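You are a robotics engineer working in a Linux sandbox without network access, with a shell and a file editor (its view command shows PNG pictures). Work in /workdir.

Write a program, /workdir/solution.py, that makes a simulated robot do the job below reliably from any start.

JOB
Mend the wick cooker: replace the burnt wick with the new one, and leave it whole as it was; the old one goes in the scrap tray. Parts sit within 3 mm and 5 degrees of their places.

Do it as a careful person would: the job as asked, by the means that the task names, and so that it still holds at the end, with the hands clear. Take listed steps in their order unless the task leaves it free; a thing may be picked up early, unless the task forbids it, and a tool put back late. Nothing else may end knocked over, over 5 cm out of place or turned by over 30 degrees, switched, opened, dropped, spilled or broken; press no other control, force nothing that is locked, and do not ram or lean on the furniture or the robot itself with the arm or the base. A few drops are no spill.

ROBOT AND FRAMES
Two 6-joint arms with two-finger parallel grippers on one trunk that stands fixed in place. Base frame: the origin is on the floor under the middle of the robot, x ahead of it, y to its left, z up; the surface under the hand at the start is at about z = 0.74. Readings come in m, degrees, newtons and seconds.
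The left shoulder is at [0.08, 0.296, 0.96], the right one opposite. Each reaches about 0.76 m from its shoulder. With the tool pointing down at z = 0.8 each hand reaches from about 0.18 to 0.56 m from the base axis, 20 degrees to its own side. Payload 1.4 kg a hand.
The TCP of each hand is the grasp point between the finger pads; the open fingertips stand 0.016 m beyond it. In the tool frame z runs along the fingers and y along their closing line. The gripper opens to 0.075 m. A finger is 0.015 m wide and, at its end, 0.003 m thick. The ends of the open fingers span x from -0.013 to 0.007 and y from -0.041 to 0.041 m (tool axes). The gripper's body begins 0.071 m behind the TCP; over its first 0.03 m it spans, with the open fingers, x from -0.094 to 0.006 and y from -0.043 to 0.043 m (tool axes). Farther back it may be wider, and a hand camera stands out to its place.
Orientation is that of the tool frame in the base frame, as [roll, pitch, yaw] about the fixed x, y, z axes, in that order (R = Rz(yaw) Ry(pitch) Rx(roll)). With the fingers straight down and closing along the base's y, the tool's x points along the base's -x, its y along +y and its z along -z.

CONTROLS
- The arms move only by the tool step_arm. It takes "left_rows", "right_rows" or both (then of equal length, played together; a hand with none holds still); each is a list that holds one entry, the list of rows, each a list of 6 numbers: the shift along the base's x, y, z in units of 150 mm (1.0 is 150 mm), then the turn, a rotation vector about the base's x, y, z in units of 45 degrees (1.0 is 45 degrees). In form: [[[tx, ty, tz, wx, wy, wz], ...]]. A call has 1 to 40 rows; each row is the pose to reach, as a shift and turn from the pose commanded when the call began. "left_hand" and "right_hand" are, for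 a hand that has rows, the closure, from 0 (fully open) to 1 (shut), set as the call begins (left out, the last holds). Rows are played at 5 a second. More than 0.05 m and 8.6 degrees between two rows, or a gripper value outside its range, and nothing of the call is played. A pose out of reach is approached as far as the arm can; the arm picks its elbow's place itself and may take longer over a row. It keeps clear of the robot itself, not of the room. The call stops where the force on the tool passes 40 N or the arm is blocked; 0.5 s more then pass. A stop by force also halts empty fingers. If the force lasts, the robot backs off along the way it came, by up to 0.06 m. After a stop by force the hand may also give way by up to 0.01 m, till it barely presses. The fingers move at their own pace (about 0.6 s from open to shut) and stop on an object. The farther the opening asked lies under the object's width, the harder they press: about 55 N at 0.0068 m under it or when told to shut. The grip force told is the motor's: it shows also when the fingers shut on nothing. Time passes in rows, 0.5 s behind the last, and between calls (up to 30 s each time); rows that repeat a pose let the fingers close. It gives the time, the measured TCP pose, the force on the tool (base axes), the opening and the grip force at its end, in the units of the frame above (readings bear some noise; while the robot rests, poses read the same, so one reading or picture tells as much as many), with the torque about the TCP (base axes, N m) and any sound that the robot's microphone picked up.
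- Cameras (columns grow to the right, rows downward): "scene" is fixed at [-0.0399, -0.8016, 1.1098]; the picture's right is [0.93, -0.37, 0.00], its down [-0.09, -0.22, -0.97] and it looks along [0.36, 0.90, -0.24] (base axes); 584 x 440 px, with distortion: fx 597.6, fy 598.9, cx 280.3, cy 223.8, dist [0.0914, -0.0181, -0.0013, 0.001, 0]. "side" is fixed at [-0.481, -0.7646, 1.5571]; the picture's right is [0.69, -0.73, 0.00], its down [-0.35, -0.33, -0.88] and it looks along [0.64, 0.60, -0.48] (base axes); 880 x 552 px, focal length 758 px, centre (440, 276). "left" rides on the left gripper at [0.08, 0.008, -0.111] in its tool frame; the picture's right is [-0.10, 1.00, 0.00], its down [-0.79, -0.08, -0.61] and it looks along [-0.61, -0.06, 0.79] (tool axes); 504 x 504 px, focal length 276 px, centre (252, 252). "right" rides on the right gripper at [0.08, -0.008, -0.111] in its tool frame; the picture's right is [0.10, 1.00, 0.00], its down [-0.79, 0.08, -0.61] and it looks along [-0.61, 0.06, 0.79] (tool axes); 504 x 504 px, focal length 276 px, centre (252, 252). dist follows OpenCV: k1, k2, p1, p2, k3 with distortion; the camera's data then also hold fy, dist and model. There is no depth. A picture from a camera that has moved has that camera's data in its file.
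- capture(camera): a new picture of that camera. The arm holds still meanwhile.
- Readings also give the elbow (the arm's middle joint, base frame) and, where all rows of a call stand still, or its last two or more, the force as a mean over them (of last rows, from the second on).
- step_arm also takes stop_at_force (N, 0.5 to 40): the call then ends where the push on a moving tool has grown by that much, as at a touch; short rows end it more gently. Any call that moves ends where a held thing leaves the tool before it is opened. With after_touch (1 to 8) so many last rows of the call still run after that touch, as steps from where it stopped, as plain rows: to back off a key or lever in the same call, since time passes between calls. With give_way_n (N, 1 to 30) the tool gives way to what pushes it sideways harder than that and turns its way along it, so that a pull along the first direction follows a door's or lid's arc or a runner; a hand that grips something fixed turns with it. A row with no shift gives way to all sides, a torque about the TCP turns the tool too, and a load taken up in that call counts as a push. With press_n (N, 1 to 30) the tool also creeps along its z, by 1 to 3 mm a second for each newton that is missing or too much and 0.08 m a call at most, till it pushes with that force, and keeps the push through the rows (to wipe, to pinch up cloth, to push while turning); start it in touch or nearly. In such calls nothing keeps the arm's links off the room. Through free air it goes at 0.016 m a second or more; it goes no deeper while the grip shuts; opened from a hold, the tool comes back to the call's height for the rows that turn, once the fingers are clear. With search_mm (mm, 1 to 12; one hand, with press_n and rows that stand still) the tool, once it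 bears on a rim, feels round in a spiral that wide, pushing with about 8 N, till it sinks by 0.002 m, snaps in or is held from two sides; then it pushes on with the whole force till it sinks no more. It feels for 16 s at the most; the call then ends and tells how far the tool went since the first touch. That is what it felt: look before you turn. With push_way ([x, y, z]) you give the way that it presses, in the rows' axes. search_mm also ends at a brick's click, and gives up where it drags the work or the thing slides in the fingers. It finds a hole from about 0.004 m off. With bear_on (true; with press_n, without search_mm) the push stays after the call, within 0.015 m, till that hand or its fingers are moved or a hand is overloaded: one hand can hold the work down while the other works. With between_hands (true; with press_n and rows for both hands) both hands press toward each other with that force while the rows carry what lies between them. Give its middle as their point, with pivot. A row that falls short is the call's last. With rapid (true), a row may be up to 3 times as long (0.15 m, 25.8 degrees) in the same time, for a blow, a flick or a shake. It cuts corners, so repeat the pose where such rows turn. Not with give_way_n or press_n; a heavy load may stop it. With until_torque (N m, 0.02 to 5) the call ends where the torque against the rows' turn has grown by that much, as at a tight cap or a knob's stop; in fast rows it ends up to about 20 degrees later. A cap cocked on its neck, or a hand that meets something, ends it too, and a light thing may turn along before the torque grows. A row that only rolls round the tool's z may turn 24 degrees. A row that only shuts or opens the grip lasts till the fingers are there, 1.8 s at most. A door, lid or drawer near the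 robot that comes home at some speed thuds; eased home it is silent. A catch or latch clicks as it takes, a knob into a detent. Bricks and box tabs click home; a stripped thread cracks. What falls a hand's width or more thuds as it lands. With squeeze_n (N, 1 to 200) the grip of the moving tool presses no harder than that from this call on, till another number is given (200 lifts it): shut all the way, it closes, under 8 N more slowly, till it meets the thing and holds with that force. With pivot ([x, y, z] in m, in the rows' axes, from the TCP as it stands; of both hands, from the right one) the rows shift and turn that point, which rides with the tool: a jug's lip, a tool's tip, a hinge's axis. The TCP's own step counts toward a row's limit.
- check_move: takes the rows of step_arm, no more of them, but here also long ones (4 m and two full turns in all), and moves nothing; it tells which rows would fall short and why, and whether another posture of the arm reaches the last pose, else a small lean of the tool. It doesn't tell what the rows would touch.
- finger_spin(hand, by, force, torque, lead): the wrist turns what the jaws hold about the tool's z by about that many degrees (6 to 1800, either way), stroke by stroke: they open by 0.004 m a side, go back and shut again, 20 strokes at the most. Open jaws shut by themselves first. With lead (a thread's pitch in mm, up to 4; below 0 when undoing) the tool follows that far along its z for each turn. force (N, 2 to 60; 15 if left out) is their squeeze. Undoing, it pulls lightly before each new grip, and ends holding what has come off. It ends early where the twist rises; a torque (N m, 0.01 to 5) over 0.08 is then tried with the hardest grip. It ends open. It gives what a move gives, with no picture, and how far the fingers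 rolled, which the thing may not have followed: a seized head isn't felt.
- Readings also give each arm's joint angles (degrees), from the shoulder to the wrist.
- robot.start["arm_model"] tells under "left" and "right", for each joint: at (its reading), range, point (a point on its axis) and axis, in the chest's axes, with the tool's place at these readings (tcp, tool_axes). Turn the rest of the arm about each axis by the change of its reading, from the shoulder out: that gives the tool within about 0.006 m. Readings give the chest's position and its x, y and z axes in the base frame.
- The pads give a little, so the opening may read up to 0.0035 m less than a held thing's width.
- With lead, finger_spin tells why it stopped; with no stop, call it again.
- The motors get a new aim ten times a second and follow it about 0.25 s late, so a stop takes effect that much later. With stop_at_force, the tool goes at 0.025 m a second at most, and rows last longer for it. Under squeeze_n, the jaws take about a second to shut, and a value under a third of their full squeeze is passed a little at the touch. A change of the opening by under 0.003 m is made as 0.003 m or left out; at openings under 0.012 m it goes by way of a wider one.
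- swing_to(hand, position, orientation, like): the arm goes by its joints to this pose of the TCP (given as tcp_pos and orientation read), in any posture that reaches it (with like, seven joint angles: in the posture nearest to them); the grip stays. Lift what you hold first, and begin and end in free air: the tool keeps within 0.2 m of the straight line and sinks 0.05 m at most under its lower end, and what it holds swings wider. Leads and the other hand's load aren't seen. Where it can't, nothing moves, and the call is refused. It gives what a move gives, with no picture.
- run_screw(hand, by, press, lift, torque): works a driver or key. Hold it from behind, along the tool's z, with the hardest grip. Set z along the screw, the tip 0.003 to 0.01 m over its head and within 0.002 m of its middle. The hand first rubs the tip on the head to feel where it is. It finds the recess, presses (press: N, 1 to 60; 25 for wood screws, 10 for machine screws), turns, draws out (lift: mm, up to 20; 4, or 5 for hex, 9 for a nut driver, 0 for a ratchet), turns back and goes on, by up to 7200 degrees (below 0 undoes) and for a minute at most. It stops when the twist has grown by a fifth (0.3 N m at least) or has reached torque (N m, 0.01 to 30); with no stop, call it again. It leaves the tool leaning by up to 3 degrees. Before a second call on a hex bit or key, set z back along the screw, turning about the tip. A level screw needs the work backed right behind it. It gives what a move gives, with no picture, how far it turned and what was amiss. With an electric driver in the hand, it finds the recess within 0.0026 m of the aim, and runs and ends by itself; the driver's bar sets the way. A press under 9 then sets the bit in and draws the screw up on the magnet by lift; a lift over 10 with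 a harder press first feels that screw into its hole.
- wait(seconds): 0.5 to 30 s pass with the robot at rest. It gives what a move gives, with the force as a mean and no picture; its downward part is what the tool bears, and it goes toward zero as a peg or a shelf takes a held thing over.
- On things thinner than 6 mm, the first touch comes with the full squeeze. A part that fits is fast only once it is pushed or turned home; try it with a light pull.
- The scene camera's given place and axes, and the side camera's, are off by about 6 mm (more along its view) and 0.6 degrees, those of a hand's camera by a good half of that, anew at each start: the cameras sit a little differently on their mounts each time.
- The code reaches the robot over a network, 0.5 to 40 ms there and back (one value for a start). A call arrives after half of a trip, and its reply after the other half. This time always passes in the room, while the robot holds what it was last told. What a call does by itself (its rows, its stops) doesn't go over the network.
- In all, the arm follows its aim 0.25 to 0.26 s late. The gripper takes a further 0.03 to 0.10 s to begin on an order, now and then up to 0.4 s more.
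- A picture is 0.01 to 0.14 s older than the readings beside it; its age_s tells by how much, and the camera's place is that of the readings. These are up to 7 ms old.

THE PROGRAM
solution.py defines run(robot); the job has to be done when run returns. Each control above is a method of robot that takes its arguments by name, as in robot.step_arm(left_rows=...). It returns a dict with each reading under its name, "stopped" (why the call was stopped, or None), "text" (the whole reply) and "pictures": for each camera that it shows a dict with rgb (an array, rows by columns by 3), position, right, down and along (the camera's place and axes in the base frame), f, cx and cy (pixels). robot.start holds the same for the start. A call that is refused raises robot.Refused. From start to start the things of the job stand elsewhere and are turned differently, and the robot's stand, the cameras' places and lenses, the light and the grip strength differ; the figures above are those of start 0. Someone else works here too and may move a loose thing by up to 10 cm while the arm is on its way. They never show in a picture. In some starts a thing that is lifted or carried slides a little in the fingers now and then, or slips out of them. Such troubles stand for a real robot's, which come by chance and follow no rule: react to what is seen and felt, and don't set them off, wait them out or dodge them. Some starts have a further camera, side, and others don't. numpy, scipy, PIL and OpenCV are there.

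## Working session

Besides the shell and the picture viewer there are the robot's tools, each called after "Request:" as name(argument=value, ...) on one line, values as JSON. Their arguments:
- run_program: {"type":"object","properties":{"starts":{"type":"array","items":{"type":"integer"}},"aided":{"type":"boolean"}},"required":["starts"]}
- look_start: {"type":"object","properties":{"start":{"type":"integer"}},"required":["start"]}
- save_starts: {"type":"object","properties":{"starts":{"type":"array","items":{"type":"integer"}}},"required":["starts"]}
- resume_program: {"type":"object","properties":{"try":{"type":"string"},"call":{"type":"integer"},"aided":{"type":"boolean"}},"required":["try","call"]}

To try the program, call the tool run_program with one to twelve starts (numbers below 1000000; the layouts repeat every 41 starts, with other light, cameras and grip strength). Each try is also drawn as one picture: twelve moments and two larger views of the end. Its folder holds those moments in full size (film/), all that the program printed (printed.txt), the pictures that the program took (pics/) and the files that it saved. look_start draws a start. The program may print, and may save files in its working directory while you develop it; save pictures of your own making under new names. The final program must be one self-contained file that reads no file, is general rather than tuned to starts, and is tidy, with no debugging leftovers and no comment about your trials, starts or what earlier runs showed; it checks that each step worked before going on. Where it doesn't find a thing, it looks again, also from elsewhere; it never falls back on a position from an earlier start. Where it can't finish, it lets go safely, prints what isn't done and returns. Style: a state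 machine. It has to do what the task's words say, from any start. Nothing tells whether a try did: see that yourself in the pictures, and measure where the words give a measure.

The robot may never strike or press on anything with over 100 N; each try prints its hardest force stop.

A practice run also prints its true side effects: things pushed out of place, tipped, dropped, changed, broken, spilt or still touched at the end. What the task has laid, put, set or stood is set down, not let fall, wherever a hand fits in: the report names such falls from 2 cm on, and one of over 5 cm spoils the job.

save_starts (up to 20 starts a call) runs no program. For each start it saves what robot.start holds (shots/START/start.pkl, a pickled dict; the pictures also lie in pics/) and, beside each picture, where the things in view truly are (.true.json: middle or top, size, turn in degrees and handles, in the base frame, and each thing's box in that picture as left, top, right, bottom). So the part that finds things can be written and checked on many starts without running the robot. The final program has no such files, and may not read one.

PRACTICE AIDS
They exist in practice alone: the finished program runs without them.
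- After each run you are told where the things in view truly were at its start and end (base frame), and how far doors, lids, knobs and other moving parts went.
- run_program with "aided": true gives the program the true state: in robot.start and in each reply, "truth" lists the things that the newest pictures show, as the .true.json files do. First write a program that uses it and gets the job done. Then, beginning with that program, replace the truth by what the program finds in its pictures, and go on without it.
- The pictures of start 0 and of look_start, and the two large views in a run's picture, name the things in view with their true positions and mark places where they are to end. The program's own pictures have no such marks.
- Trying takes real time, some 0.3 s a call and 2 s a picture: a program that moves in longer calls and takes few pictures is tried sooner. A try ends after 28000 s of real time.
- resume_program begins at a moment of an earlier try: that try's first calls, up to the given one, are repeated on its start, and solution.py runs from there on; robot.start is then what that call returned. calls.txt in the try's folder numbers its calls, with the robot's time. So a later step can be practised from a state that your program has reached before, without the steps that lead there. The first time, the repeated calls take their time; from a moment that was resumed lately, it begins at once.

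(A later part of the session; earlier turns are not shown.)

```bash
cd /workdir && cat src/50_scene.py
```

```text
# ---------------------------------------------------------------- what is where

GOOD_MATCH, FAIR_MATCH, FOUND_MATCH = 0.6, 0.45, 0.52
STANDING = spread(0.02, 0.0003, 0.1, 15)
STEADY = spread(0.005, 0.0003, 0.1, 2)
SEATED = spread(0.003, 0.003, 2, 10)
HELD = spread(0.008, 0.006, 4, 10)
FALLEN = spread(0.012, 0.012, 10, 15)


class TableMap:
    """The parts of the table that some picture has shown bare."""

    CELL = 0.005
    CORNER = np.array([0.05, -0.8])

    def __init__(self):
        x, y = np.meshgrid(np.arange(170), np.arange(320), indexing="ij")
        self.points = np.dstack([np.dstack([x, y]) * self.CELL + self.CORNER, np.full(x.shape, TABLE)])
        self.bare = np.zeros(x.shape, bool)

    def within(self, centre, radius):
        return np.linalg.norm(self.points[..., :2] - centre[:2], axis=-1) < radius

    def add(self, view, cooker):
        """Takes in those table-like stretches of the picture that reach the cooker or what is known to be table."""
        pixels = view.project(self.points).round().astype(int)
        inside = view.inside(pixels) & (np.linalg.norm(self.points - view.eye, axis=-1) < 0.75)
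        labels = view.patches[pixels[..., 1] * inside, pixels[..., 0] * inside] * inside
        known = self.bare | self.within(cooker.place[:3, 3], 0.15)
        for label in np.unique(labels[known & (labels > 0)]):
            patch = labels == label
            if (patch & known).sum() > max(60, 0.04 * patch.sum()):
                self.bare |= patch

    def room(self, also_free=()):
        """For each cell, the distance to the nearest one that may be taken or beyond the table."""
        free = self.bare
        for thing in also_free:
            free = free | self.within(thing.place[:3, 3], thing.radius + 0.03)
        return cv2.distanceTransform(np.pad(free, 1).astype(np.uint8), cv2.DIST_L2, 5)[1:-1, 1:-1] * self.CELL

    def tops(self, thing, reach):
        """For each cell, how high the thing rises over the table within reach of it."""
        points, tops = apply(thing.place, thing.shape.cloud), np.zeros(self.bare.shape, np.float32)
        np.maximum.at(tops, self.cells(points), points[:, 2] - TABLE)
        return cv2.dilate(tops, cv2.getStructuringElement(cv2.MORPH_ELLIPSE, (1 + 2 * round(reach / self.CELL),) * 2))

    def cells(self, points):
        index = np.round((points[..., :2] - self.CORNER) / self.CELL).astype(int)
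        return tuple(np.clip(index, 0, np.array(self.bare.shape) - 1).T)


class Scene:
    """The things of the job, and the ways to find them in pictures."""

    def __init__(self):
        self.cooker = Thing("cooker", cooker_shape(), is_green, ring_points(0.07, DECK + 0.0001))
        self.tray = Thing("scrap tray", tray_shape(), is_red, ring_points(0.055, TRAY_FLOOR + 0.0001))
        ring = np.vstack([ring_points(0.074, z) for z in (-0.0001, 0.0059)])
        knob = np.vstack([ring_points(0.003, 0.0991, 6), ring_points(0.0077, 0.092, 8)])
        cloth = np.vstack([ring_points(0.0255, 0.0501), ring_points(0.0281, 0.043)])
        self.support = Part("pan support", support_shape(), is_dark, ring, 120, body=SUPPORT_RING, weight=3.0,
                            pad=0.017, width=0.0064, opening=0.026, force=200, seat=LEG_TOP, entry=PIN_TOP, clear=0.18)
        self.chimney = Part("chimney", chimney_shape(), is_brass, knob, 120, body=CHIMNEY_TUBE, weight=1.4,
                            pad=0.091, width=0.015, opening=0.03, force=200, seat=DECK, entry=COLLAR_TOP, clear=0.133)
        self.burnt, self.fresh = (
            Part(name, wick_shape(), colour, cloth, 0, body=WICK_TUBE, weight=0.4,
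                 pad=0.029, width=0.055, opening=OPEN, force=30, seat=DECK, entry=TUBE_TOP, clear=0.127)
            for name, colour in (("burnt wick", is_dark), ("new wick", is_pale)))
        self.parts = [self.support, self.chimney, self.burnt, self.fresh]
        self.things = [self.cooker, self.tray, *self.parts]
        for part in (self.support, self.chimney, self.burnt):
            part.parent, part.local = self.cooker, pose(part.seat * UP)
        self.table = TableMap()

    def look(self, arm):
        return View(arm.picture(), arm, self.things)

    def standing(self):
        """The things whose places are known and that no hand holds."""
        return [thing for thing in self.things if thing.known and not isinstance(thing.parent, Arm)]

    def home(self, part):
        return self.tray if part is self.burnt else self.cooker

    def is_home(self, part):
        """Whether the part is where the job wants it at the end."""
        if part.parent is not self.home(part):
            return False
        if part is self.burnt:
            return not part.fallen
        turned = wrap(turn_of(part.local), part.period) if part.period else 0
        offset = np.linalg.norm((part.local[:3, 3] - part.seat * UP) / [0.005, 0.005, 0.003])
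        return offset < 1 and max(tilt_of(part.local), abs(turned)) < 4

    @staticmethod
    def freedoms(thing):
        """How far the thing and what carries it may be from where they are believed to be."""
        return {link: FALLEN if link.fallen else STANDING if link.parent is None else SEATED
                for link in thing.lineage()[::-1]}

    def bearer(self, part, place):
        """What a part at this place rests on: the tray, the cooker, or None for the table."""
        middle = apply(place, part.shape.middle)
        if self.tray.known and (np.abs(apply(inverse(self.tray.place), middle))[:2] < TRAY_SIZE[:2] / 2).all():
            return self.tray
        if self.cooker.known and np.linalg.norm((middle - self.cooker.place[:3, 3])[:2]) < 0.1:
            return self.cooker
        return None

    # ---- measuring

    @staticmethod
    def measure_mount(view):
        """How well the fingers in the picture matched, and where the camera sits on its hand by them."""
        arm = view.arm
        fingers = Thing("fingers", finger_edges(arm.opening, arm.side, inverse(arm.mount)))
        fingers.parent, fingers.local = arm, arm.mount
        view.things, view.hand = [fingers], None
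        starts = [arm.mount @ pose([x, y, 0]) for x, y in itertools.product((-0.004, 0, 0.004), repeat=2)]
        fit = max((Fit(view, {fingers: spread(0.004, 0.004, 0.35, 0.35)}, MIDDLING, {fingers: start})
                   for start in starts), key=lambda fit: fit.quality)
        return fit.quality, arm.mount @ inverse(fit.locals[fingers]) @ arm.mount

    def accept_best(self, fits, least=FAIR_MATCH):
        """Takes the best of the fits that match well enough.

        Only its stripe or its knob tells which way round a fallen tube lies, and its spokes how the chimney is turned."""
        best = max((fit for fit in fits if fit.quality >= least), key=lambda fit: fit.merit, default=None)
        if best is None:
            return False
        for part in best.free:
            if part.fallen and part is not self.support:
                flipped = best.varied(part, part.end_for_end)
                by_knob = flipped.votes[part] > best.votes[part] and flipped.quality >= least
                if by_knob if part is self.chimney else flipped.score > best.score + 0.03:
                    best = flipped
            if part is self.chimney:
                spun = (best.varied(part, pose(rotation=rot_z(turn))) for turn in (-24, -16, -8, 8, 16, 24))
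                best = max(best, *spun, key=lambda fit: fit.merit)
        best.accept()
        return True

    def overlap(self, part, place, shape=None):
        """How deep the part would be in the table or in another thing at this place; below 0 if it would float."""
        shape = shape or part.shape
        gaps = [gap(shape, place, other.shape, other.place) for other in self.standing() if other is not part]
        return -min([apply(place, shape.cloud)[:, 2].min() - TABLE, *gaps])

    def refit(self, view, free):
        """Measures standing things that should be about where they are believed to be."""
        fits = [Fit(view, free, schedule).polished() for schedule in (NARROW, WIDE)]
        if max(fit.quality for fit in fits) < GOOD_MATCH:
            best = max(fits, key=lambda fit: fit.score)
            worst = min(free, key=best.matches.get)
            steps = np.diag(free[worst] * np.repeat([0.7, 2], 3))[:6 if worst.period else 5]
            for step in np.vstack([steps, -steps]):
                if np.abs(step[:3]).max() > 0.002 or np.abs(step[3:]).max() > 0.03:
                    fits.append(Fit(view, free, WIDE[1:], {worst: worst.relative(nudged(worst.place, step))}).polished())
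            fits += [Fit(view, free, WIDE, aim=aim).polished() for aim in view.other_aims()]
        if max(fit.quality for fit in fits) < FOUND_MATCH:
            fits += [fit for fit in self.shifted_fits(view, free) if fit.quality > FOUND_MATCH and not fit.miscoloured]
        return self.accept_best(fits)

    @staticmethod
    def shifted_fits(view, free):
        """Fits that begin some centimetres aside, as far as the two arms can disagree on where a thing is."""
        base = next(iter(free))
        return [Fit(view, free, WIDE, {base: shifted(base.local, shift)}).polished()
                for shift in (*ring_points(0.024, 0, 8), *ring_points(0.042, 0, 12))]

    def calibrate(self, view):
        """Corrects the arm by the things in view. One that shows well but doesn't agree with the rest is lost."""
        in_view = [thing for thing in self.standing() if thing.parent is None and view.shown(thing) > 0.4]
        for count in range(len(in_view), 0, -1):
            for agreeing in itertools.combinations(in_view, count):
                if self.refit(view, {thing: STEADY + spread(thing.slack, 0, 0, 0) for thing in agreeing}):
                    for thing in in_view:
                        if thing not in (self.cooker, *agreeing) and view.shown(thing) > 0.8:
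                            thing.lose()
                    return

    def refit_load(self, view):
        """Measures the part in the hand, which may have slid down or swung between the fingers."""
        arm, part = view.arm, view.arm.load
        fits = [Fit(view, {part: HELD}, NARROW).polished()]
        if fits[0].quality < GOOD_MATCH:
            for drop, swung in itertools.product(np.arange(-0.016, 0.025, 0.008), (0, -12, 12)):
                hand = nudged(arm.place, np.r_[-drop * UP, np.radians(swung) * arm.place[:3, 1]])
                fit = Fit(view, {part: HELD}, WIDE[1:], {part: part.relative(hand @ part.local)}).polished()
                if self.overlap(part, fit.places[part]) < 0.005:
                    fits.append(fit)
        return self.accept_best(fits)

    # ---- finding

    def find_cooker(self, view):
        cooker = self.cooker
        free = {cooker: spread(0.04, 0.0003, 0.1, 20)}
        fits = [Fit(view, free, WIDE[:1] + WIDE, {cooker: guess @ pose(rotation=rot_z(turn))})
                for guess in colour_guesses(view, cooker, 0.095, 0.05) for turn in range(0, 120, 20)]
        if not self.accept_best(fit for fit in fits if fit.shown > 0.7 and fit.score > FAIR_MATCH and not fit.miscoloured):
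            return False
        choices = [cooker.local @ pose(rotation=rot_z(turn)) for turn in (0, 120, 240)]
        cooker.local = max(choices, key=lambda choice: self.knob_match(view, choice))
        return True

    def knob_match(self, view, place):
        """How well one of the three turns that the legs allow puts the knob and the filler cap."""
        if self.cooker.last_seen is not None:
            return -abs(turn_of(inverse(self.cooker.last_seen) @ place))
        brass = np.vstack([ring_points(0.006, 0.0641, 6) + polar(0.0682, 31),
                           ring_points(0.007, 0, 6)[:, [0, 2, 1]] + [0, -0.107, 0.0623]])
        self.cooker.local = place
        colours = view.sample(view.project(apply(place, brass)))
        return view.match(self.cooker) + 0.05 * is_brass(colours, view.white).mean()

    def find_tray(self, view):
        tray = self.tray
        fits = [Fit(view, {tray: STANDING}, WIDE, {tray: guess @ pose(rotation=rot_z(turn))})
                for guess in colour_guesses(view, tray, 0.068, 0.028) for turn in range(0, 180, 30)]
        return self.accept_best(fit for fit in fits if fit.shown > 0.7 and not fit.miscoloured and fit.spills[tray] < 0.04)

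    def drop_guesses(self, part):
        """Where the part would be if it had fallen straight down from where it was last seen."""
        last = part.last_seen
        guesses = [shifted(last, -drop * UP) for drop in (0, 0.012, 0.024) if last[2, 3] - drop > TABLE]
        upright = rot_z(turn_of(last))
        if self.bearer(part, last) is self.cooker:
            return guesses + [pose(apply(self.cooker.place, (part.seat + lift) * UP), upright) for lift in (0, 0.012)]
        return guesses + [pose([*last[:2, 3], TABLE], upright)]

    def guesses(self, view, part):
        """Guesses in batches, each with its freedom: under where the part was, upright, lying, propped on the cooker."""
        lost = part.last_seen is not None

        def ends(place):
            """The ways round in which the part can be where its body is guessed."""
            ways = [place, place @ part.end_for_end] if part is not self.support else [place]
            return [way for way in ways if (way[2, 2] > -0.7 or lost and not part.period)
                    and (part is self.chimney or view.colour_vote(part, way) >= 0)]

        def batch(rests, count, around=TABLE_MIDDLE, reach=0.9):
            places = best_apart(outline_guesses(view, part.body, rests, around, reach), count,
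                                allowed=lambda place: ends(place) and self.overlap(part, place, part.body) < 0.015)
            turns = range(0, 120, 15) if part is self.support else [0]
            return [way @ pose(rotation=rot_z(turn)) for place in places for way in ends(place) for turn in turns]

        if lost:
            yield self.drop_guesses(part), FALLEN
        yield batch(part.rests([0]), 4), STANDING
        if lost and part is not self.support:
            yield batch(part.rests([90]), 8), FALLEN
        if lost and self.cooker.known and view.shown(self.cooker) > 0.5:
            rests = part.rests(np.linspace(0, 90, 10 if part is self.support else 7), np.arange(0, PIN_TOP, 0.0275))
            yield batch(rests, 6, self.cooker.place[:3, 3], 0.12), FALLEN

    def credible(self, part, fit):
        """Whether the fit has the part resting in a way it can, and matches well enough for a place so likely."""
        place = fit.places[part]
        middle, tilt = apply(place, part.shape.middle), tilt_of(place)
        if any(np.linalg.norm(apply(wick.place, wick.shape.middle) - middle) < 0.04
               for wick in (self.burnt, self.fresh) if wick.known and wick.parent is not self.cooker):
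            return False
        propped = any(gap(part.shape, place, other.shape, other.place) < 0.008
                      for other in self.standing() if other is not part)
        over_table = propped or part.last_seen is None or self.table.bare[self.table.within(middle, 0.03)].any()
        least = FAIR_MATCH + 0.07 * (tilt > 25) + 0.18 * (not over_table)
        return (fit.quality > least and fit.shown > 0.5 and not fit.miscoloured
                and -0.008 < self.overlap(part, place) < 0.006 and (propped or abs(wrap(tilt, 90)) < 13)
                and fit.view.shows_through(part, place) < 0.2)

    def find_part(self, view, part, batches):
        """Tries the batches of guesses for a part whose place isn't known."""
        if part.last_seen is not None and self.cooker.known and view.shown(self.cooker) > 0.5:
            self.refit(view, {self.cooker: STEADY})
        found = []
        for guesses, freedom in batches:
            fits = [Fit(view, {part: freedom}, WIDE[1:], {part: guess}).polished() for guess in guesses]
            found += [fit for fit in fits if self.credible(part, fit)]
            if any(fit.quality > GOOD_MATCH + 0.05 for fit in found):
                break
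        if not self.accept_best(found, FOUND_MATCH):
            return False
        place = part.place
        if part.period and part.last_seen is not None:
            turned = turn_of(inverse(part.last_seen) @ place)
            place = place @ pose(rotation=rot_z(wrap(turned, part.period) - turned))
        part.put(place, self.bearer(part, place))
        part.fallen |= part.parent is not None or tilt_of(place) > 0.5 or abs(place[2, 3] - TABLE) > 0.001
        return True

    def find_again(self, view, part):
        """Whether this picture bears out a find; if not, the part is lost as before."""
        guesses = [shifted(part.place, shift) for shift in (np.zeros(3), *ring_points(0.015, 0, 4))]
        part.parent, part.local = None, None
        return self.find_part(view, part, [(guesses, FALLEN)])

    def find(self, view, thing):
        if thing is self.cooker:
            return self.find_cooker(view)
        if thing is self.tray:
            return self.find_tray(view)
        return self.find_part(view, thing, self.guesses(view, thing))
```

```bash
cd /workdir && cat src/60_plan.py
```

```text
# ---------------------------------------------------------------- planning

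Goal = collections.namedtuple("Goal", "cost parent place pitch")    # pitch: 0 upright, 90 lying, None just as placed
Plan = collections.namedtuple("Plan", "cost arm grasp parent place")

LEANS = (20, 25, 15, 30, 10, 35, 40, 45, 50)
SWINGS = (0, 20, -20, 40, -40, 60, -60, 80, -80)
HOVER = 0.055           # the hand waits this far above a grasp
MARGIN = 0.018          # the room kept when crossing
HEADROOM = 0.026        # the room kept under a load
CRUISE = TABLE + 0.21   # the empty hand crosses the table no lower


def shortfall(value, wanted, scale):
    """A cost that grows as the value falls under what is wanted."""
    return (np.maximum(wanted - value, 0) / scale) ** 2


class Planner:
    """Chooses arms, grasps, spots and ways that are within reach and clear of everything known."""

    def __init__(self, scene, arms):
        self.scene, self.arms = scene, arms
        self.camera, self.trunk = camera_shape(), trunk_shape()

    def clearance(self, tool, opening, load=None, ignore=None):
        movers = [(hand_shape(round(opening, 3)), tool), (self.camera, tool)]
        if load:
            movers.append((load.shape, tool @ load.local))
        fixed = [(thing.shape, thing.place) for thing in self.scene.standing() if thing is not ignore]
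        return min(min(apply(place, shape.cloud)[:, 2].min() - TABLE - 0.003,
                       *(gap(shape, place, *other) for other in fixed + [(self.trunk, np.eye(4))]))
                   for shape, place in movers)

    # ---- grasps and spots

    def effort(self, arm, part, place, grasp, on_cooker):
        """The cost of pinching the part at this place and of rising from there; infinite where it can't be done."""
        tool, rise = place @ grasp, max(HOVER, part.clear - part.seat) + 0.005 if on_cooker else HOVER
        low = arm.joints(tool) if arm.distance_to(tool[:3, 3]) < 0.7 else None
        high = None if low is None else arm.joints(shifted(tool, rise * UP), low)
        if high is None:
            return np.inf
        elbow = np.degrees(min(low[2], high[2]))
        way = [shifted(tool, z * UP) for z in (0, 0.01, rise / 2, rise)]
        rooms = [self.clearance(step, part.opening, ignore=part) for step in way]
        own = min(gap(hand_shape(part.opening), step, part.shape, place) for step in way)
        least_elbow, least_room = (27, -0.003) if part.fallen else (36, 0.003)
        if elbow < least_elbow or min(rooms) < least_room or own < 0:
            return np.inf
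        cost = (shortfall(elbow, 55, 14) + shortfall(min(rooms[1:]), 0.016, 0.006)
                + shortfall(min(rooms), 0.003, 0.001) + shortfall(own, 0.006, 0.002) * part.tipped)
        if on_cooker and part is not self.scene.support:
            behind = heading_of(tool) + 180 - turn_of(self.scene.cooker.place)
            cost += max(1 - min(abs(wrap(behind - leg)) for leg in LEG_ANGLES) / 30, 0)
        return cost

    @staticmethod
    def slant(tool):
        """The cost of the hand's attitude: it works best leaning a little forward and closing level."""
        lean, roll = lean_of(tool), 90 - angle_between(tool[:3, 1], UP)
        if not -52 < lean < 72 or abs(roll) > 55:
            return np.inf
        return max(((lean - 20) / 10) ** 2 * (lean > 20), (20 - lean) / 10) / 2 + (roll / 12) ** 2

    def grasps(self, arm, part):
        """Ways to pinch the part, each with its cost."""
        if part.parent is arm:
            return [(0.0, inverse(part.local))]
        ahead = arm.heading_to(part.place[:3, 3])
        if part is self.scene.support:
            ways = [(bar + back, sign * (along + further)) for back, sign, along in ((0, 1, 0.022), (180, -1, 0.026))
                    for bar in BAR_ANGLES for further in ((0, 0.015, 0.03) if part.fallen else (0,))]
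        elif part.tipped:
            ways = [(bearing(part.place[2, :3]) + turn, 0.0) for turn in range(0, 360, 15)]
        else:
            ways = [(ahead - turn_of(part.place) + swing, 0.0) for swing in SWINGS]
        grasps = []
        for (heading, along), lean in itertools.product(ways, range(-180, 180, 5) if part.tipped else LEANS):
            grasp = part.grasp(heading, lean, along)
            tool = part.place @ grasp
            swing = wrap(heading_of(tool) - ahead)
            if abs(swing) < (125 if part.tipped else 79):
                failures = sum(np.abs(difference(tool, failed) / spread(0.015, 0.015, 12, 15)).max() < 1
                               for failed in part.failed_grasps)
                off_middle = shortfall(0.026, abs(along), 0.015)
                grasps.append((self.slant(tool) + (swing / 35) ** 2 + off_middle + 2 * failures ** 3, grasp))
        return [(cost, grasp) for cost, grasp in grasps if cost < np.inf]

    def placings(self, arm, part, grasp, goal):
        """The ways to put the part at the goal with this grasp, each with its cost."""
        rest = goal.place
        if goal.pitch:
            lying = rot(np.radians(goal.pitch) * unit(grasp[:3, 1] * [1, 1, 0]))
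            rest = pose(rest[:3, 3] + part.radius * UP - lying[:, 2] * part.top / 2, lying)
        cost = goal.cost + self.slant(rest @ grasp)
        ahead = wrap(arm.heading_to(goal.place[:3, 3]) - heading_of(rest @ grasp))
        if cost == np.inf:
            return []
        if goal.pitch is None:
            return [(cost + (ahead / 35) ** 2, rest)]
        return [(cost + (swing / 35) ** 2, goal.place @ pose(rotation=rot_z(ahead + swing)) @ inverse(goal.place) @ rest)
                for swing in (SWINGS[-2:] if goal.pitch else SWINGS)]

    def choose(self, part, goals):
        """The cheapest way for one arm to bring the part to one of the goals, or None."""
        efforts, best = {}, None

        def effort(arm, place, grasp, parent):
            key = arm.side, ((place @ grasp).round(3) + 0.0).tobytes(), (place[:3, 2].round(2) + 0.0).tobytes()
            if key not in efforts:
                efforts[key] = self.effort(arm, part, place, grasp, parent is self.scene.cooker)
            return efforts[key]

        arms = [part.parent] if isinstance(part.parent, Arm) else self.arms
        for first, arm, grasp in sorted(((cost, arm, grasp) for arm in arms for cost, grasp in self.grasps(arm, part)),
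                                        key=lambda option: option[0]):
            options = sorted(((cost, goal.parent, place) for goal in goals(arm)
                              for cost, place in self.placings(arm, part, grasp, goal)), key=lambda option: option[0])
            for k, (cost, parent, place) in enumerate(options):
                if k == 0 and part.parent is not arm and (best is None or first + cost < best.cost):
                    first += effort(arm, part.place, grasp, part.parent)
                if first + cost >= (best.cost if best else np.inf):
                    break
                cost += first + effort(arm, place, grasp, parent)
                if cost < (best.cost if best else np.inf):
                    best = Plan(cost, arm, grasp, parent, place)
        return best

    def plan(self, part, home, in_stages=True):
        """How to bring the part to its home or, with none, aside; where home is out of easy reach, a stage toward it."""
        if home is None:
            return self.choose(part, self.table_spots(part)) or self.lay_across(part)
        goals = self.tray_spots() if home is self.scene.tray else self.seats(part)
        plan = self.choose(part, lambda arm: goals)
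        if plan is None or in_stages and plan.cost > 4.5:
            stage = self.choose(part, self.table_spots(part, home.place[:3, 3]))
            onward = stage and np.linalg.norm((stage.place - part.place)[:2, 3]) > 0.05
            if stage and (plan is None or onward and stage.cost + 2 < plan.cost):
                return stage
        return plan

    def lay_across(self, part):
        """How to lay a tipped part where the next grasp can stand it up: in the open, across the arm's reach."""
        if part.tipped and part is not self.scene.support:
            return self.choose(part, self.table_spots(part, pitches=(90, -90), wanted=0.12))
        return None

    def seats(self, part):
        """The part's place on the cooker, turned as it was if at all possible."""
        cooker = self.scene.cooker
        return [Goal(12.0 * (turn > 0), cooker, cooker.place @ pose(part.seat * UP, rot_z(turn)), None if part.period else 0)
                for turn in range(0, 360, part.period or 360)]

    def tray_spots(self):
        tray = self.scene.tray
        return [Goal((x / 0.02) ** 2 + (y / 0.01) ** 2, tray, tray.place @ pose([x, y, TRAY_FLOOR]), 0)
                for x in (-0.025, 0, 0.025) for y in (-0.01, 0, 0.01)]

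    def table_spots(self, part, onward=None, pitches=(0,), wanted=0.05):
        """Free spots of the table: out of the way, or handy for bringing the part on to the given point."""
        scene = self.scene
        points = scene.table.points[::3, ::3].reshape(-1, 3)
        room = scene.table.room()[::3, ::3].ravel() + 0.008
        for thing in scene.standing():
            if thing is not part:
                room = np.minimum(room, np.linalg.norm((points - thing.place[:3, 3])[:, :2], axis=1) - thing.radius)
        points, room = points[room > part.radius + 0.018], room[room > part.radius + 0.018] - part.radius

        def away(centre):
            return np.linalg.norm((points - centre)[:, :2], axis=1)

        def strain(distance):
            return shortfall(0.49, distance, 0.05) + shortfall(distance, 0.33, 0.04)

        cost = shortfall(room, wanted, wanted / 2.5) + away(part.place[:3, 3]) / 0.15
        for spot in part.failed_spots:
            cost += 4 * (away(spot) < 0.06)
        if onward is None:
            for thing in (scene.tray, scene.fresh):
                if thing.known and thing.parent is None and thing is not part:
                    cost += shortfall(away(thing.place[:3, 3]), 0.22 + part.radius, 0.05)
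        else:
            cost += np.min([strain(np.maximum(away(arm.chain.points[0]), arm.distance_to(onward) + 0.03))
                            for arm in self.arms], axis=0)

        @functools.cache
        def goals(arm):
            total = cost + strain(away(arm.chain.points[0]))
            spots = best_apart([(-total[k], pose(points[k])) for k in np.argsort(total)[:150]], 8, 0.035)
            return [Goal(total[away(spot[:3, 3]).argmin()], None, spot, pitch) for spot in spots for pitch in pitches]

        return goals

    # ---- ways

    def outlook(self, arm, point, swing=0):
        """A pose of the tool from which its camera has the point well in view, or None."""
        heading = arm.heading_to(point) + swing
        for lean, distance in itertools.product((10, 20, 30, 0, 40), (0.3, 0.36, 0.42, 0.48)):
            turn = tool_rotation(heading, lean)
            eye = point - distance * tool_rotation(heading, lean + 20)[:, 2]
            tool = pose(eye - turn @ arm.mount[:3, 3], turn)
            fits = tool[2, 3] > CRUISE and arm.distance_to(tool[:3, 3]) > 0.2 and arm.joints(tool) is not None
            if fits and self.clearance(tool, arm.opening, arm.load) > 0.025:
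                return tool
        return None

    def outlooks(self, point):
        """Arms and poses from which to look at the point, the nearer arm first."""
        looks = ((arm, self.outlook(arm, point, swing)) for swing in (0, 45, -45)
                 for arm in sorted(self.arms, key=lambda arm: arm.distance_to(point)))
        return ((arm, tool) for arm, tool in looks if tool is not None)

    def raised(self, arm, tool, height, near):
        """Joint angles for the pose lifted to the height; drawn in or, if empty, righted as far as reach demands."""
        inward, turn = -polar(1, arm.heading_to(tool[:3, 3])), righting(tool)
        shares = (0,) if arm.load or np.linalg.norm(turn) < 0.1 else (0, 0.5, 1)
        for pull, share in itertools.product(np.arange(0, 0.25, 0.02), shares):
            q = arm.joints(nudged(tool, np.r_[max(height - tool[2, 3], 0) * UP + pull * inward, share * turn]), near)
            if q is not None:
                return q
        return None

    def way_out(self, arm):
        """Joint angles that work the load up and free of what it leant on, step by step to where it has most room."""
        path, tool = [arm.q], arm.place
        while len(path) < 20 and self.clearance(tool, arm.opening, arm.load) < MARGIN + 0.004:
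            options = []
            for shift, share in itertools.product([np.zeros(3), *ring_points(0.005, 0, 6)], (0, 1)):
                step = nudged(tool, np.r_[shift + 0.008 * UP, share * 0.07 * unit(righting(tool))])
                q = arm.joints(step, path[-1])
                if q is not None:
                    options.append((self.clearance(step, arm.opening, arm.load) - 0.0005 * shift.any(), q, step))
            if not options:
                break
            _, q, tool = max(options, key=lambda option: option[0])
            path.append(q)
        return path[1:]

    def route(self, arm, target):
        """A safe way to the pose, as joint angles for a rise, a crossing and a descent; or None."""
        end = arm.joints(target)
        if end is None:
            return None
        ends = [min(self.clearance(tool, arm.opening, arm.load) - 0.003, MARGIN) for tool in (arm.place, target)]
        for margin in (MARGIN, MARGIN / 2):

            def safe(q):
                tool = arm.chain.forward(q)[0]
                needed = min(margin, *(room + 0.3 * np.linalg.norm((tool - stop)[:2, 3])
                                       for room, stop in zip(ends, (arm.place, target))))
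                return self.clearance(tool, arm.opening, arm.load) >= needed

            for crossing in self.low_crossings(arm, target, safe) if arm.load else self.high_crossings(arm, target, end):
                pace = 0.015 if arm.load else 0.03
                legs = [arm.line(arm.chain.forward(crossing[0])[0], pace), crossing, arm.line(target, pace, crossing[-1])]
                if all(leg and all(map(safe, leg)) for leg in legs):
                    starts = [arm.q, crossing[0], crossing[-1]]
                    return [leg for leg, start in zip(legs, starts) if np.abs(leg[-1] - start).max() > 0.003]
        return None

    def high_crossings(self, arm, target, end):
        """Level ways for the empty hand, the lowest first."""
        lowest = min(arm.place[2, 3], target[2, 3])
        if np.linalg.norm((target - arm.place)[:2, 3]) > 0.06:
            lowest = max(lowest, CRUISE)
        for height in np.arange(lowest, max(lowest, 1.04) + 0.001, 0.01):
            a, b = self.raised(arm, arm.place, height, arm.q), self.raised(arm, target, height, end)
            if a is not None and b is not None:
                yield list(np.linspace(a, b, 2 + int(np.abs(b - a).max() / 0.075)))

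    def skyline(self, load):
        """For each cell of the table, how high the load's underside has to be when it passes there."""
        scene = self.scene
        heights = np.where(scene.table.room([load, *scene.standing()]) < load.radius / 2, 0.16, 0.035)
        for thing in scene.standing():
            reach = load.radius + (0.014 if scene.cooker in thing.lineage() else 0.04)
            heights = np.maximum(heights, scene.table.tops(thing, reach) + HEADROOM)
        return heights

    def low_crossings(self, arm, target, safe):
        """Ways, straight or round one corner, that keep the load close over what lies under it; the lowest first.

        A load that has to be righted turns on the way, before it or after it."""
        load, skyline = arm.load, self.skyline(arm.load)
        start, end = load.place, target @ load.local
        a, b, turn = start[:3, 3], end[:3, 3], difference(end, start)[3:]

        def track(corner):
            marks = np.cumsum([0, np.linalg.norm((corner - a)[:2]), np.linalg.norm((b - corner)[:2])]) + [0, 1e-6, 2e-6]
            steps = np.linspace(0, marks[-1], 2 + int(max(marks[-1], 0.15 * np.linalg.norm(turn)) / 0.012))
            points = np.transpose([np.interp(steps, marks, values) for values in zip(a, corner, b)])
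            points[:, 2] = TABLE + skyline[self.scene.table.cells(points)]
            return points

        def exposure(points):
            points = np.vstack([a, points, b])
            return np.linalg.norm(np.diff(points, axis=0), axis=1) @ ((points[1:, 2] + points[:-1, 2]) / 2 - TABLE + 0.04)

        straight = track((a + b) / 2)
        corners = table_grid(0.025, (a + b) / 2, np.linalg.norm(b - a) / 2 + 0.08)
        bent = best_apart([(-exposure(track(corner)), pose(corner)) for corner in corners
                           if 0.26 < arm.distance_to(corner) < max(0.52, arm.distance_to(a), arm.distance_to(b))], 5, 0.04)
        tracks = sorted([straight, *(track(corner[:3, 3]) for corner in bent)], key=exposure)
        timings = [(0, 1), (1, 1), (0, 0)] if np.linalg.norm(turn[:2]) > 0.2 else [(0, 1)]
        for points, (first, last) in itertools.product(tracks, timings):
            turns = [rot(share * turn) @ start[:3, :3] for share in np.linspace(first, last, len(points))]
            crossing = self.skim(arm, points, turns, safe)
            if crossing:
                yield crossing

    def skim(self, arm, points, turns, safe):
        """Joint angles that take the load's underside along the points, or as much higher as the hand needs; or None."""
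        tools, heights, q = [], [], arm.q
        for point, turn in zip(points, turns):
            tools.append(pose(point - (arm.load.shape.cloud @ turn[2]).min() * UP, turn) @ inverse(arm.load.local))
            for height in tools[-1][2, 3] + np.arange(0, 0.15, 0.01):
                q = self.raised(arm, tools[-1], height, q)
                if q is None:
                    return None
                if safe(q):
                    break
            heights.append(height)
        path = []
        for tool, height in zip(tools, maximum_filter1d(heights, 3)):
            q = self.raised(arm, tool, height, path[-1] if path else arm.q)
            leg = q is not None and (arm.line(arm.chain.forward(q)[0], 0.015, path[-1]) if path else [q])
            if not leg:
                return None
            path += leg
        return path
```

```bash
cd /workdir && cat src/70_skills.py src/80_job.py
```

```text
# ---------------------------------------------------------------- handling

class Hands:
    """Looking, picking, setting down and seating, each checked by a picture."""

    def __init__(self, robot):
        self.arms = [Arm(robot, "left"), Arm(robot, "right")]
        self.scene = Scene()
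        self.planner = Planner(self.scene, self.arms)

    # ---- getting about

    def travel(self, arm, target):
        legs = self.planner.route(arm, target)
        if legs is None:
            raise Trouble(f"the {arm.side} hand has no clear way")
        for leg in legs:
            arm.follow(leg)
            end = arm.chain.forward(leg[-1])[0]
            for _ in range(3):
                if leg is not legs[-1] and arm.miss(end, COARSE) > 1.5:
                    arm.move(end)

    def adjust(self, arm, target):
        """Goes to a pose that a picture has just corrected: straight if it is close by, else by a planned way."""
        if arm.miss(target, COARSE) > 4:
            self.travel(arm, target)
        elif arm.miss(target, COARSE) > 0.5:
            arm.move(target)

    @staticmethod
    def lookout(arm, inward):
        """A high pose near the shoulder, turned toward the other arm by so many degrees."""
        heading = inward if arm.side == "right" else -inward
        return pose([*(arm.chain.points[0] + polar(0.26, heading))[:2], 1.03], tool_rotation(heading, 12))

    def rest(self, arm):
        target = self.lookout(arm, -45)
        if np.linalg.norm((target - arm.place)[:3, 3]) > 0.04:
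            self.travel(arm, target)

    def make_way_for(self, arm):
        for other in self.arms:
            if other is not arm:
                self.rest(other)

    def look_from(self, arm, tool):
        self.make_way_for(arm)
        self.travel(arm, tool)
        return self.scene.look(arm)

    # ---- seeing

    def measure(self, arm, thing, view=None):
        """Measures a thing and what carries it from where the hand is. True if a part in the hand showed as well."""
        scene, view = self.scene, view or self.scene.look(arm)
        load_seen = arm.load is not None and self.check_load(arm, view)
        base, free = thing.lineage()[-1], scene.freedoms(thing)
        if not scene.refit(view, free):
            lost = thing if thing is not base and scene.refit(view, scene.freedoms(base)) else base
            if lost is base or not scene.refit(view, free):
                lost.lose()
                raise Trouble(f"the {lost.name} isn't where it was")
        scene.table.add(view, scene.cooker)
        return load_seen

    def check_load(self, arm, view=None):
        """Makes sure that the fingers hold their part, and measures how it lies there. True if it showed."""
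        if not arm.load.fills(arm.opening):
            raise Trouble(f"the {arm.load.name} isn't between the fingers")
        return self.scene.refit_load(view or self.scene.look(arm))

    def views(self, looks):
        """Pictures from those of the arms and poses that can be got to."""
        return (self.look_from(arm, tool) for arm, tool in looks if self.planner.route(arm, tool) is not None)

    def search_views(self, thing):
        """Pictures of the place where the thing was last seen, of the far side of the table, and of all of it."""
        near = ()
        if thing.last_seen is not None:
            x, y = spot = thing.last_seen[:2, 3]
            yield self.scene.look(min(self.arms, key=lambda arm: np.linalg.norm(arm.place[:2, 3] - spot)))
            near = self.planner.outlooks([x, y, TABLE + 0.04])
            yield from self.views(itertools.islice(near, 2))
            for aside in (0, 0.25, -0.25):
                yield from self.views(itertools.islice(self.planner.outlooks([0.62, y + aside, TABLE + 0.04]), 1))
        yield from self.views((arm, self.lookout(arm, inward)) for arm in self.arms for inward in (-20, 10, 35, 60))
        yield from self.views(near)

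    def search(self, thing):
        """Looks for a thing all over the table. One that has fallen has to be seen from two sides."""
        fallen = thing.fallen
        for view in self.search_views(thing):
            thing.fallen = fallen
            if self.scene.find(view, thing) and (not thing.fallen or self.confirm(thing, view.eye)):
                return
        raise Trouble(f"the {thing.name} can't be found")

    def confirm(self, part, first_eye):
        """Looks at a part that has just been found from another side, if there is one from which it shows."""
        middle = apply(part.place, part.shape.middle)
        looks = ((arm, tool) for arm, tool in self.planner.outlooks(middle)
                 if angle_between(apply(tool, arm.mount[:3, 3]) - middle, first_eye - middle) > 15)
        for view in itertools.islice(self.views(looks), 3):
            if view.shown(part) > 0.65:
                return self.scene.find_again(view, part)
        return True

    # ---- taking and leaving

    def pick(self, arm, part, grasp):
        """Brings the fingers around the part in stages, each aimed by a picture, and lifts it."""
        planned = part.place

        def place():
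            """Where the part is; where the fingers take it by something round, its spin is left out."""
            unspun = pose(part.place[:3, 3], swing(planned[:3, 2], part.place[:3, 2]) @ planned[:3, :3])
            return part.place if part is self.scene.support else unspun

        def tool_at(height):
            tool = place() @ grasp
            return shifted(tool, height * unit(UP - tool[2, 1] * tool[:3, 1]))

        def measure():
            self.measure(arm, part)
            if np.abs(difference(place(), planned) / spread(0.035, 0.015, 8, 12)).max() > 1:
                raise Trouble(f"the {part.name} has been moved")

        self.make_way_for(arm)
        self.travel(arm, tool_at(HOVER))
        arm.grip(part.opening)
        measure()
        for height, tolerance in ((part.top - part.pad + 0.018, COARSE * 0.75), (0.0, FINE)):
            arm.move(tool_at(height), 0.008)
            for _ in range(3):
                arm.settle(tool_at(height), tolerance)
                measure()
                if arm.miss(tool_at(height), tolerance) < 1.6:
                    break
            if arm.miss(tool_at(height), COARSE) > 1.3:
                raise Trouble(f"the fingers don't get around the {part.name}")
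        arm.grip(0, part.force, rows=8)
        on_cooker = part.parent is self.scene.cooker
        part.put(part.place, arm)
        arm.load, part.fallen = part, False
        self.check_load(arm)
        self.lift(arm, part, on_cooker)

    def lift(self, arm, part, on_cooker):
        """Draws the held part off the cooker along its axis, straightened if need be, or lifts it off its bed."""
        cooker = self.scene.cooker
        local = inverse(cooker.place) @ part.place
        on_axis = on_cooker and np.linalg.norm(local[:2, 3]) < 0.02 and tilt_of(local) < 30
        if on_axis:
            begin = cooker.place @ pose(local[2, 3] * UP, rot_z(turn_of(local)))
            rise = max(part.clear - local[2, 3], 0.02)
        else:
            begin, rise = part.place, 0.035
        arm.move(shifted(begin, 0.01 * UP) @ inverse(part.local), 0.004)
        for _ in range(3):
            arm.move(shifted(begin, rise * UP) @ inverse(part.local), 0.005)
            if not self.check_load(arm):
                raise Trouble(f"the {part.name} doesn't show in the hand")
            if part.place[2, 3] > begin[2, 3] + rise - 0.01:
                break
        path = not on_axis and self.planner.way_out(arm)
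        if path:
            arm.follow(path)
            self.check_load(arm)

    def lower(self, arm, tool):
        """Lowers the load to the pose and on till the arm lags behind, as it does when the load is borne."""
        for depth in np.arange(0.004, 0.037, 0.004):
            target = shifted(tool, -depth * UP)
            arm.move(target, 0.004)
            if arm.place[2, 3] - target[2, 3] > 0.0055:
                return True
        return False

    def release(self, arm, parent):
        part, tool = arm.load, arm.place
        arm.load = None
        part.put(part.place, parent)
        arm.grip(part.opening, part.force)
        arm.move(shifted(tool, HOVER * UP), 0.008)

    def set_down(self, arm, parent, place):
        """Stands the held part on the table or in the tray."""
        part, local = arm.load, place if parent is None else inverse(parent.place) @ place

        def tool_at(height):
            return shifted(local if parent is None else parent.place @ local, height * UP) @ inverse(part.local)

        hover = 0.035 if parent is None else TRAY_SIZE[2] + HEADROOM
        self.travel(arm, tool_at(hover))
        if parent is None:
            self.check_load(arm)
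        else:
            self.measure(arm, parent)
        self.adjust(arm, tool_at(hover))
        arm.move(tool_at(0.012), 0.006)
        borne = self.lower(arm, tool_at(0))
        if not borne or self.check_load(arm) and arm.place[2, 3] > tool_at(0.012)[2, 3]:
            raise Trouble(f"the {part.name} can't stand there")
        self.release(arm, parent)
        part.local = pose([*part.local[:2, 3], local[2, 3]], local[:3, :3])
        part.fallen = part.tipped
        self.measure(arm, part)

    def seat(self, arm, place):
        """Lines the held part up over its seat by the camera, eases it in and lowers it home."""
        part, cooker = arm.load, self.scene.cooker
        turn = turn_of(inverse(cooker.place) @ place)

        def tool_at(height):
            return cooker.place @ pose(height * UP, rot_z(turn)) @ inverse(part.local)

        def offset():
            return inverse(cooker.place) @ part.place

        def measure():
            if not self.measure(arm, cooker):
                raise Trouble(f"the {part.name} doesn't show in the hand")

        def line_up(height, tolerance):
            for _ in range(5):
                arm.settle(tool_at(height), tolerance, part.local[:3, 3])
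                measure()
                if arm.miss(tool_at(height), tolerance, part.local[:3, 3]) < 1.5:
                    return

        self.travel(arm, tool_at(part.clear))
        measure()
        self.adjust(arm, tool_at(part.clear))
        if part.clear - part.entry > 0.04:
            line_up(part.clear - 0.01, FINE)
        arm.move(tool_at(part.entry + 0.01), 0.006)
        measure()
        turn = turn if part.period else turn_of(offset())
        line_up(part.entry + 0.005, FINEST)
        for _ in range(14):
            height, foot = offset()[2, 3], part.local[:3, 3]
            if height < part.entry - 0.005:
                break
            if arm.miss(tool_at(height), FINEST, foot) < 2 or not arm.steer(tool_at(height), FINEST, foot):
                arm.pulse(arm.chain.solve(tool_at(height - 0.003), arm.q)[0] - arm.q)
        measure()
        if offset()[2, 3] > part.entry - 0.003:
            raise Trouble(f"the {part.name} doesn't enter its seat")
        for extra in (0.002, 0.005, 0.009):
            arm.move(tool_at(part.seat - extra), 0.004)
            measure()
            if offset()[2, 3] < part.seat + 0.0012:
                break
        if offset()[2, 3] > part.seat + 0.004:
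            raise Trouble(f"the {part.name} doesn't go home")
        self.release(arm, cooker)
        part.local = pose(part.seat * UP, rot_z(turn_of(part.local)))
        self.measure(arm, part)

    def recover(self, arm):
        """After a trouble: finds out what the hand holds and takes it up a little."""
        part = arm.load
        if part:
            arm.grip(0, part.force, rows=8)
            if part.fills(arm.opening):
                self.check_load(arm)
            else:
                arm.load, part.fallen = None, True
                part.lose()
                arm.grip(part.opening)
        low = part.place[2, 3] < TABLE + part.clear if arm.load else arm.place[2, 3] < CRUISE
        path = low and arm.line(shifted(arm.place, 0.04 * UP), 0.006)
        if path:
            arm.follow(path)
        elif not low and not arm.load:
            arm.anchor()


# ---------------------------------------------------------------- the job

class Job:
    """The state machine. Each state does one step, checks it and names the next state."""

    def __init__(self, robot):
        self.robot = robot
        self.hands = Hands(robot)
        self.scene, self.planner = self.hands.scene, self.hands.planner
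        self.limits = {self.find: 6, self.take: 12, self.set_down: 10, self.fit: 8, self.decide: 40, self.recover: 20}
        self.visits = collections.Counter()
        self.restart = self.prepare
        self.part = self.plan = None
        self.tries_with_grasp = 0

    def run(self):
        state = self.prepare
        while state:
            self.visits[state, self.part] += 1
            if self.visits[state, self.part] > self.limits.get(state, 4):
                state = self.give_up
            try:
                state = state()
            except (Trouble, self.robot.Refused) as trouble:
                print(f"{state.__name__}: {trouble}")
                state = self.recover

    def attempt(self):
        return contextlib.suppress(Trouble, self.robot.Refused)

    def prepare(self):
        """Takes both arms aside and finds where each camera sits on its hand."""
        for arm in self.hands.arms:
            arm.anchor()
            mounts = [self.scene.measure_mount(self.scene.look(arm))]
            self.hands.rest(arm)
            mounts.append(self.scene.measure_mount(self.scene.look(arm)))
            arm.mount = max(mounts, key=lambda mount: mount[0])[1]
        self.restart = self.survey
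        return self.survey

    def survey(self):
        """Finds the cooker, the tray, the new wick and the free table, and calibrates both arms on them."""
        hands, scene, complete = self.hands, self.scene, True
        for arm, turns in zip(hands.arms, ((20, 55, -15), (40, 5))):
            arm.grip(0.01)
            for inward in turns:
                view = hands.look_from(arm, hands.lookout(arm, inward))
                scene.calibrate(view)
                for thing in (scene.cooker, scene.tray, scene.fresh):
                    if not thing.known:
                        scene.find(view, thing)
                if scene.cooker.known:
                    scene.table.add(view, scene.cooker)
                complete &= scene.cooker.known
        if not scene.cooker.known:
            hands.search(scene.cooker)
        if complete:
            self.restart = self.decide
        return self.restart

    def next_move(self):
        """The part to move next and where it goes (None: aside on the table); no part if all are home."""
        scene = self.scene
        order = [scene.burnt, scene.fresh, scene.chimney, scene.support]
        part = next((part for part in order if not scene.is_home(part)), None)
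        if part is None:
            return None, None
        in_hand = [other for other in order if isinstance(other.parent, Arm)]
        in_the_way = [other for other in order[:order.index(part):-1] if other.parent is scene.cooker]
        needs_cooker = scene.cooker in (part.parent, scene.home(part))
        askew = [other for other in order[::-1] if other.fallen and tilt_of(other.place) > 10 and not scene.is_home(other)]
        first = (in_hand + askew + in_the_way * needs_cooker + [part])[0]
        needs_new_grasp = first.tipped or in_hand and self.tries_with_grasp >= 3
        return first, scene.home(part) if first is part and not needs_new_grasp else None

    def decide(self):
        """Chooses the next step from where things are now."""
        if not all(thing.known for thing in self.scene.things):
            return self.find
        self.part, home = self.next_move()
        if self.part is None:
            return self.inspect
        self.plan = self.planner.plan(self.part, home, in_stages=self.visits[self.set_down, self.part] < 4)
        if self.plan is None:
            return self.reconsider
        if self.part.parent is not self.plan.arm:
            return self.take
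        return self.fit if self.plan.parent is self.scene.cooker else self.set_down

    def reconsider(self):
        """No grasp reaches the part: scrap that lies in the tray may stay there, anything else is sought anew."""
        part = self.part
        if part is self.scene.burnt and part.parent is self.scene.tray:
            part.fallen = False
            return self.decide
        if not isinstance(part.parent, Arm):
            part.lose()
        raise Trouble(f"there is no way to move the {part.name}")

    def find(self):
        self.hands.search(next(thing for thing in self.scene.things if not thing.known))
        return self.decide

    def take(self):
        self.tries_with_grasp = 0
        self.part.failed_grasps.append(self.part.place @ self.plan.grasp)
        self.hands.pick(self.plan.arm, self.part, self.plan.grasp)
        self.part.failed_grasps.clear()
        return self.decide

    def set_down(self):
        self.part.failed_spots.append(self.plan.place[:3, 3])
        self.hands.set_down(self.plan.arm, self.plan.parent, self.plan.place)
        self.part.failed_spots.pop()
        return self.decide

    def fit(self):
        self.tries_with_grasp += 1
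        self.hands.seat(self.plan.arm, self.plan.place)
        return self.decide

    def recover(self):
        for arm in self.hands.arms:
            with self.attempt():
                self.hands.recover(arm)
        return self.restart

    def inspect(self):
        """A last look at the cooker and at the tray."""
        scene = self.scene
        for parts in ((scene.support, scene.chimney), (scene.burnt,)):
            for arm, tool in itertools.islice(self.planner.outlooks(parts[0].place[:3, 3]), 1):
                view = self.hands.look_from(arm, tool)
                for part in parts:
                    self.hands.measure(arm, part, view)
        return self.withdraw if all(map(scene.is_home, scene.parts)) else self.decide

    def withdraw(self):
        for arm in self.hands.arms:
            self.hands.rest(arm)
        print("The cooker has its new wick and is whole again; the burnt wick is in the scrap tray.")

    def give_up(self):
        """Sets down what is held, takes the hands away and tells what is left to do."""
        hands, scene = self.hands, self.scene
        for arm in hands.arms:
            with self.attempt():
                plan = arm.load and self.planner.plan(arm.load, None)
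                if plan:
                    hands.set_down(arm, None, plan.place)
            with self.attempt():
                if arm.load:
                    any(hands.lower(arm, arm.place) for _ in range(12))
                    hands.release(arm, scene.bearer(arm.load, arm.load.place))
            with self.attempt():
                hands.rest(arm)
        left = [f"the {part.name} isn't in its place" for part in scene.parts if not scene.is_home(part)]
        if scene.burnt.parent is scene.cooker:
            left.append("the cooker still has its burnt wick")
        print("Not done:", "; ".join(left) or "the last check")


def run(robot):
    Job(robot).run()
```

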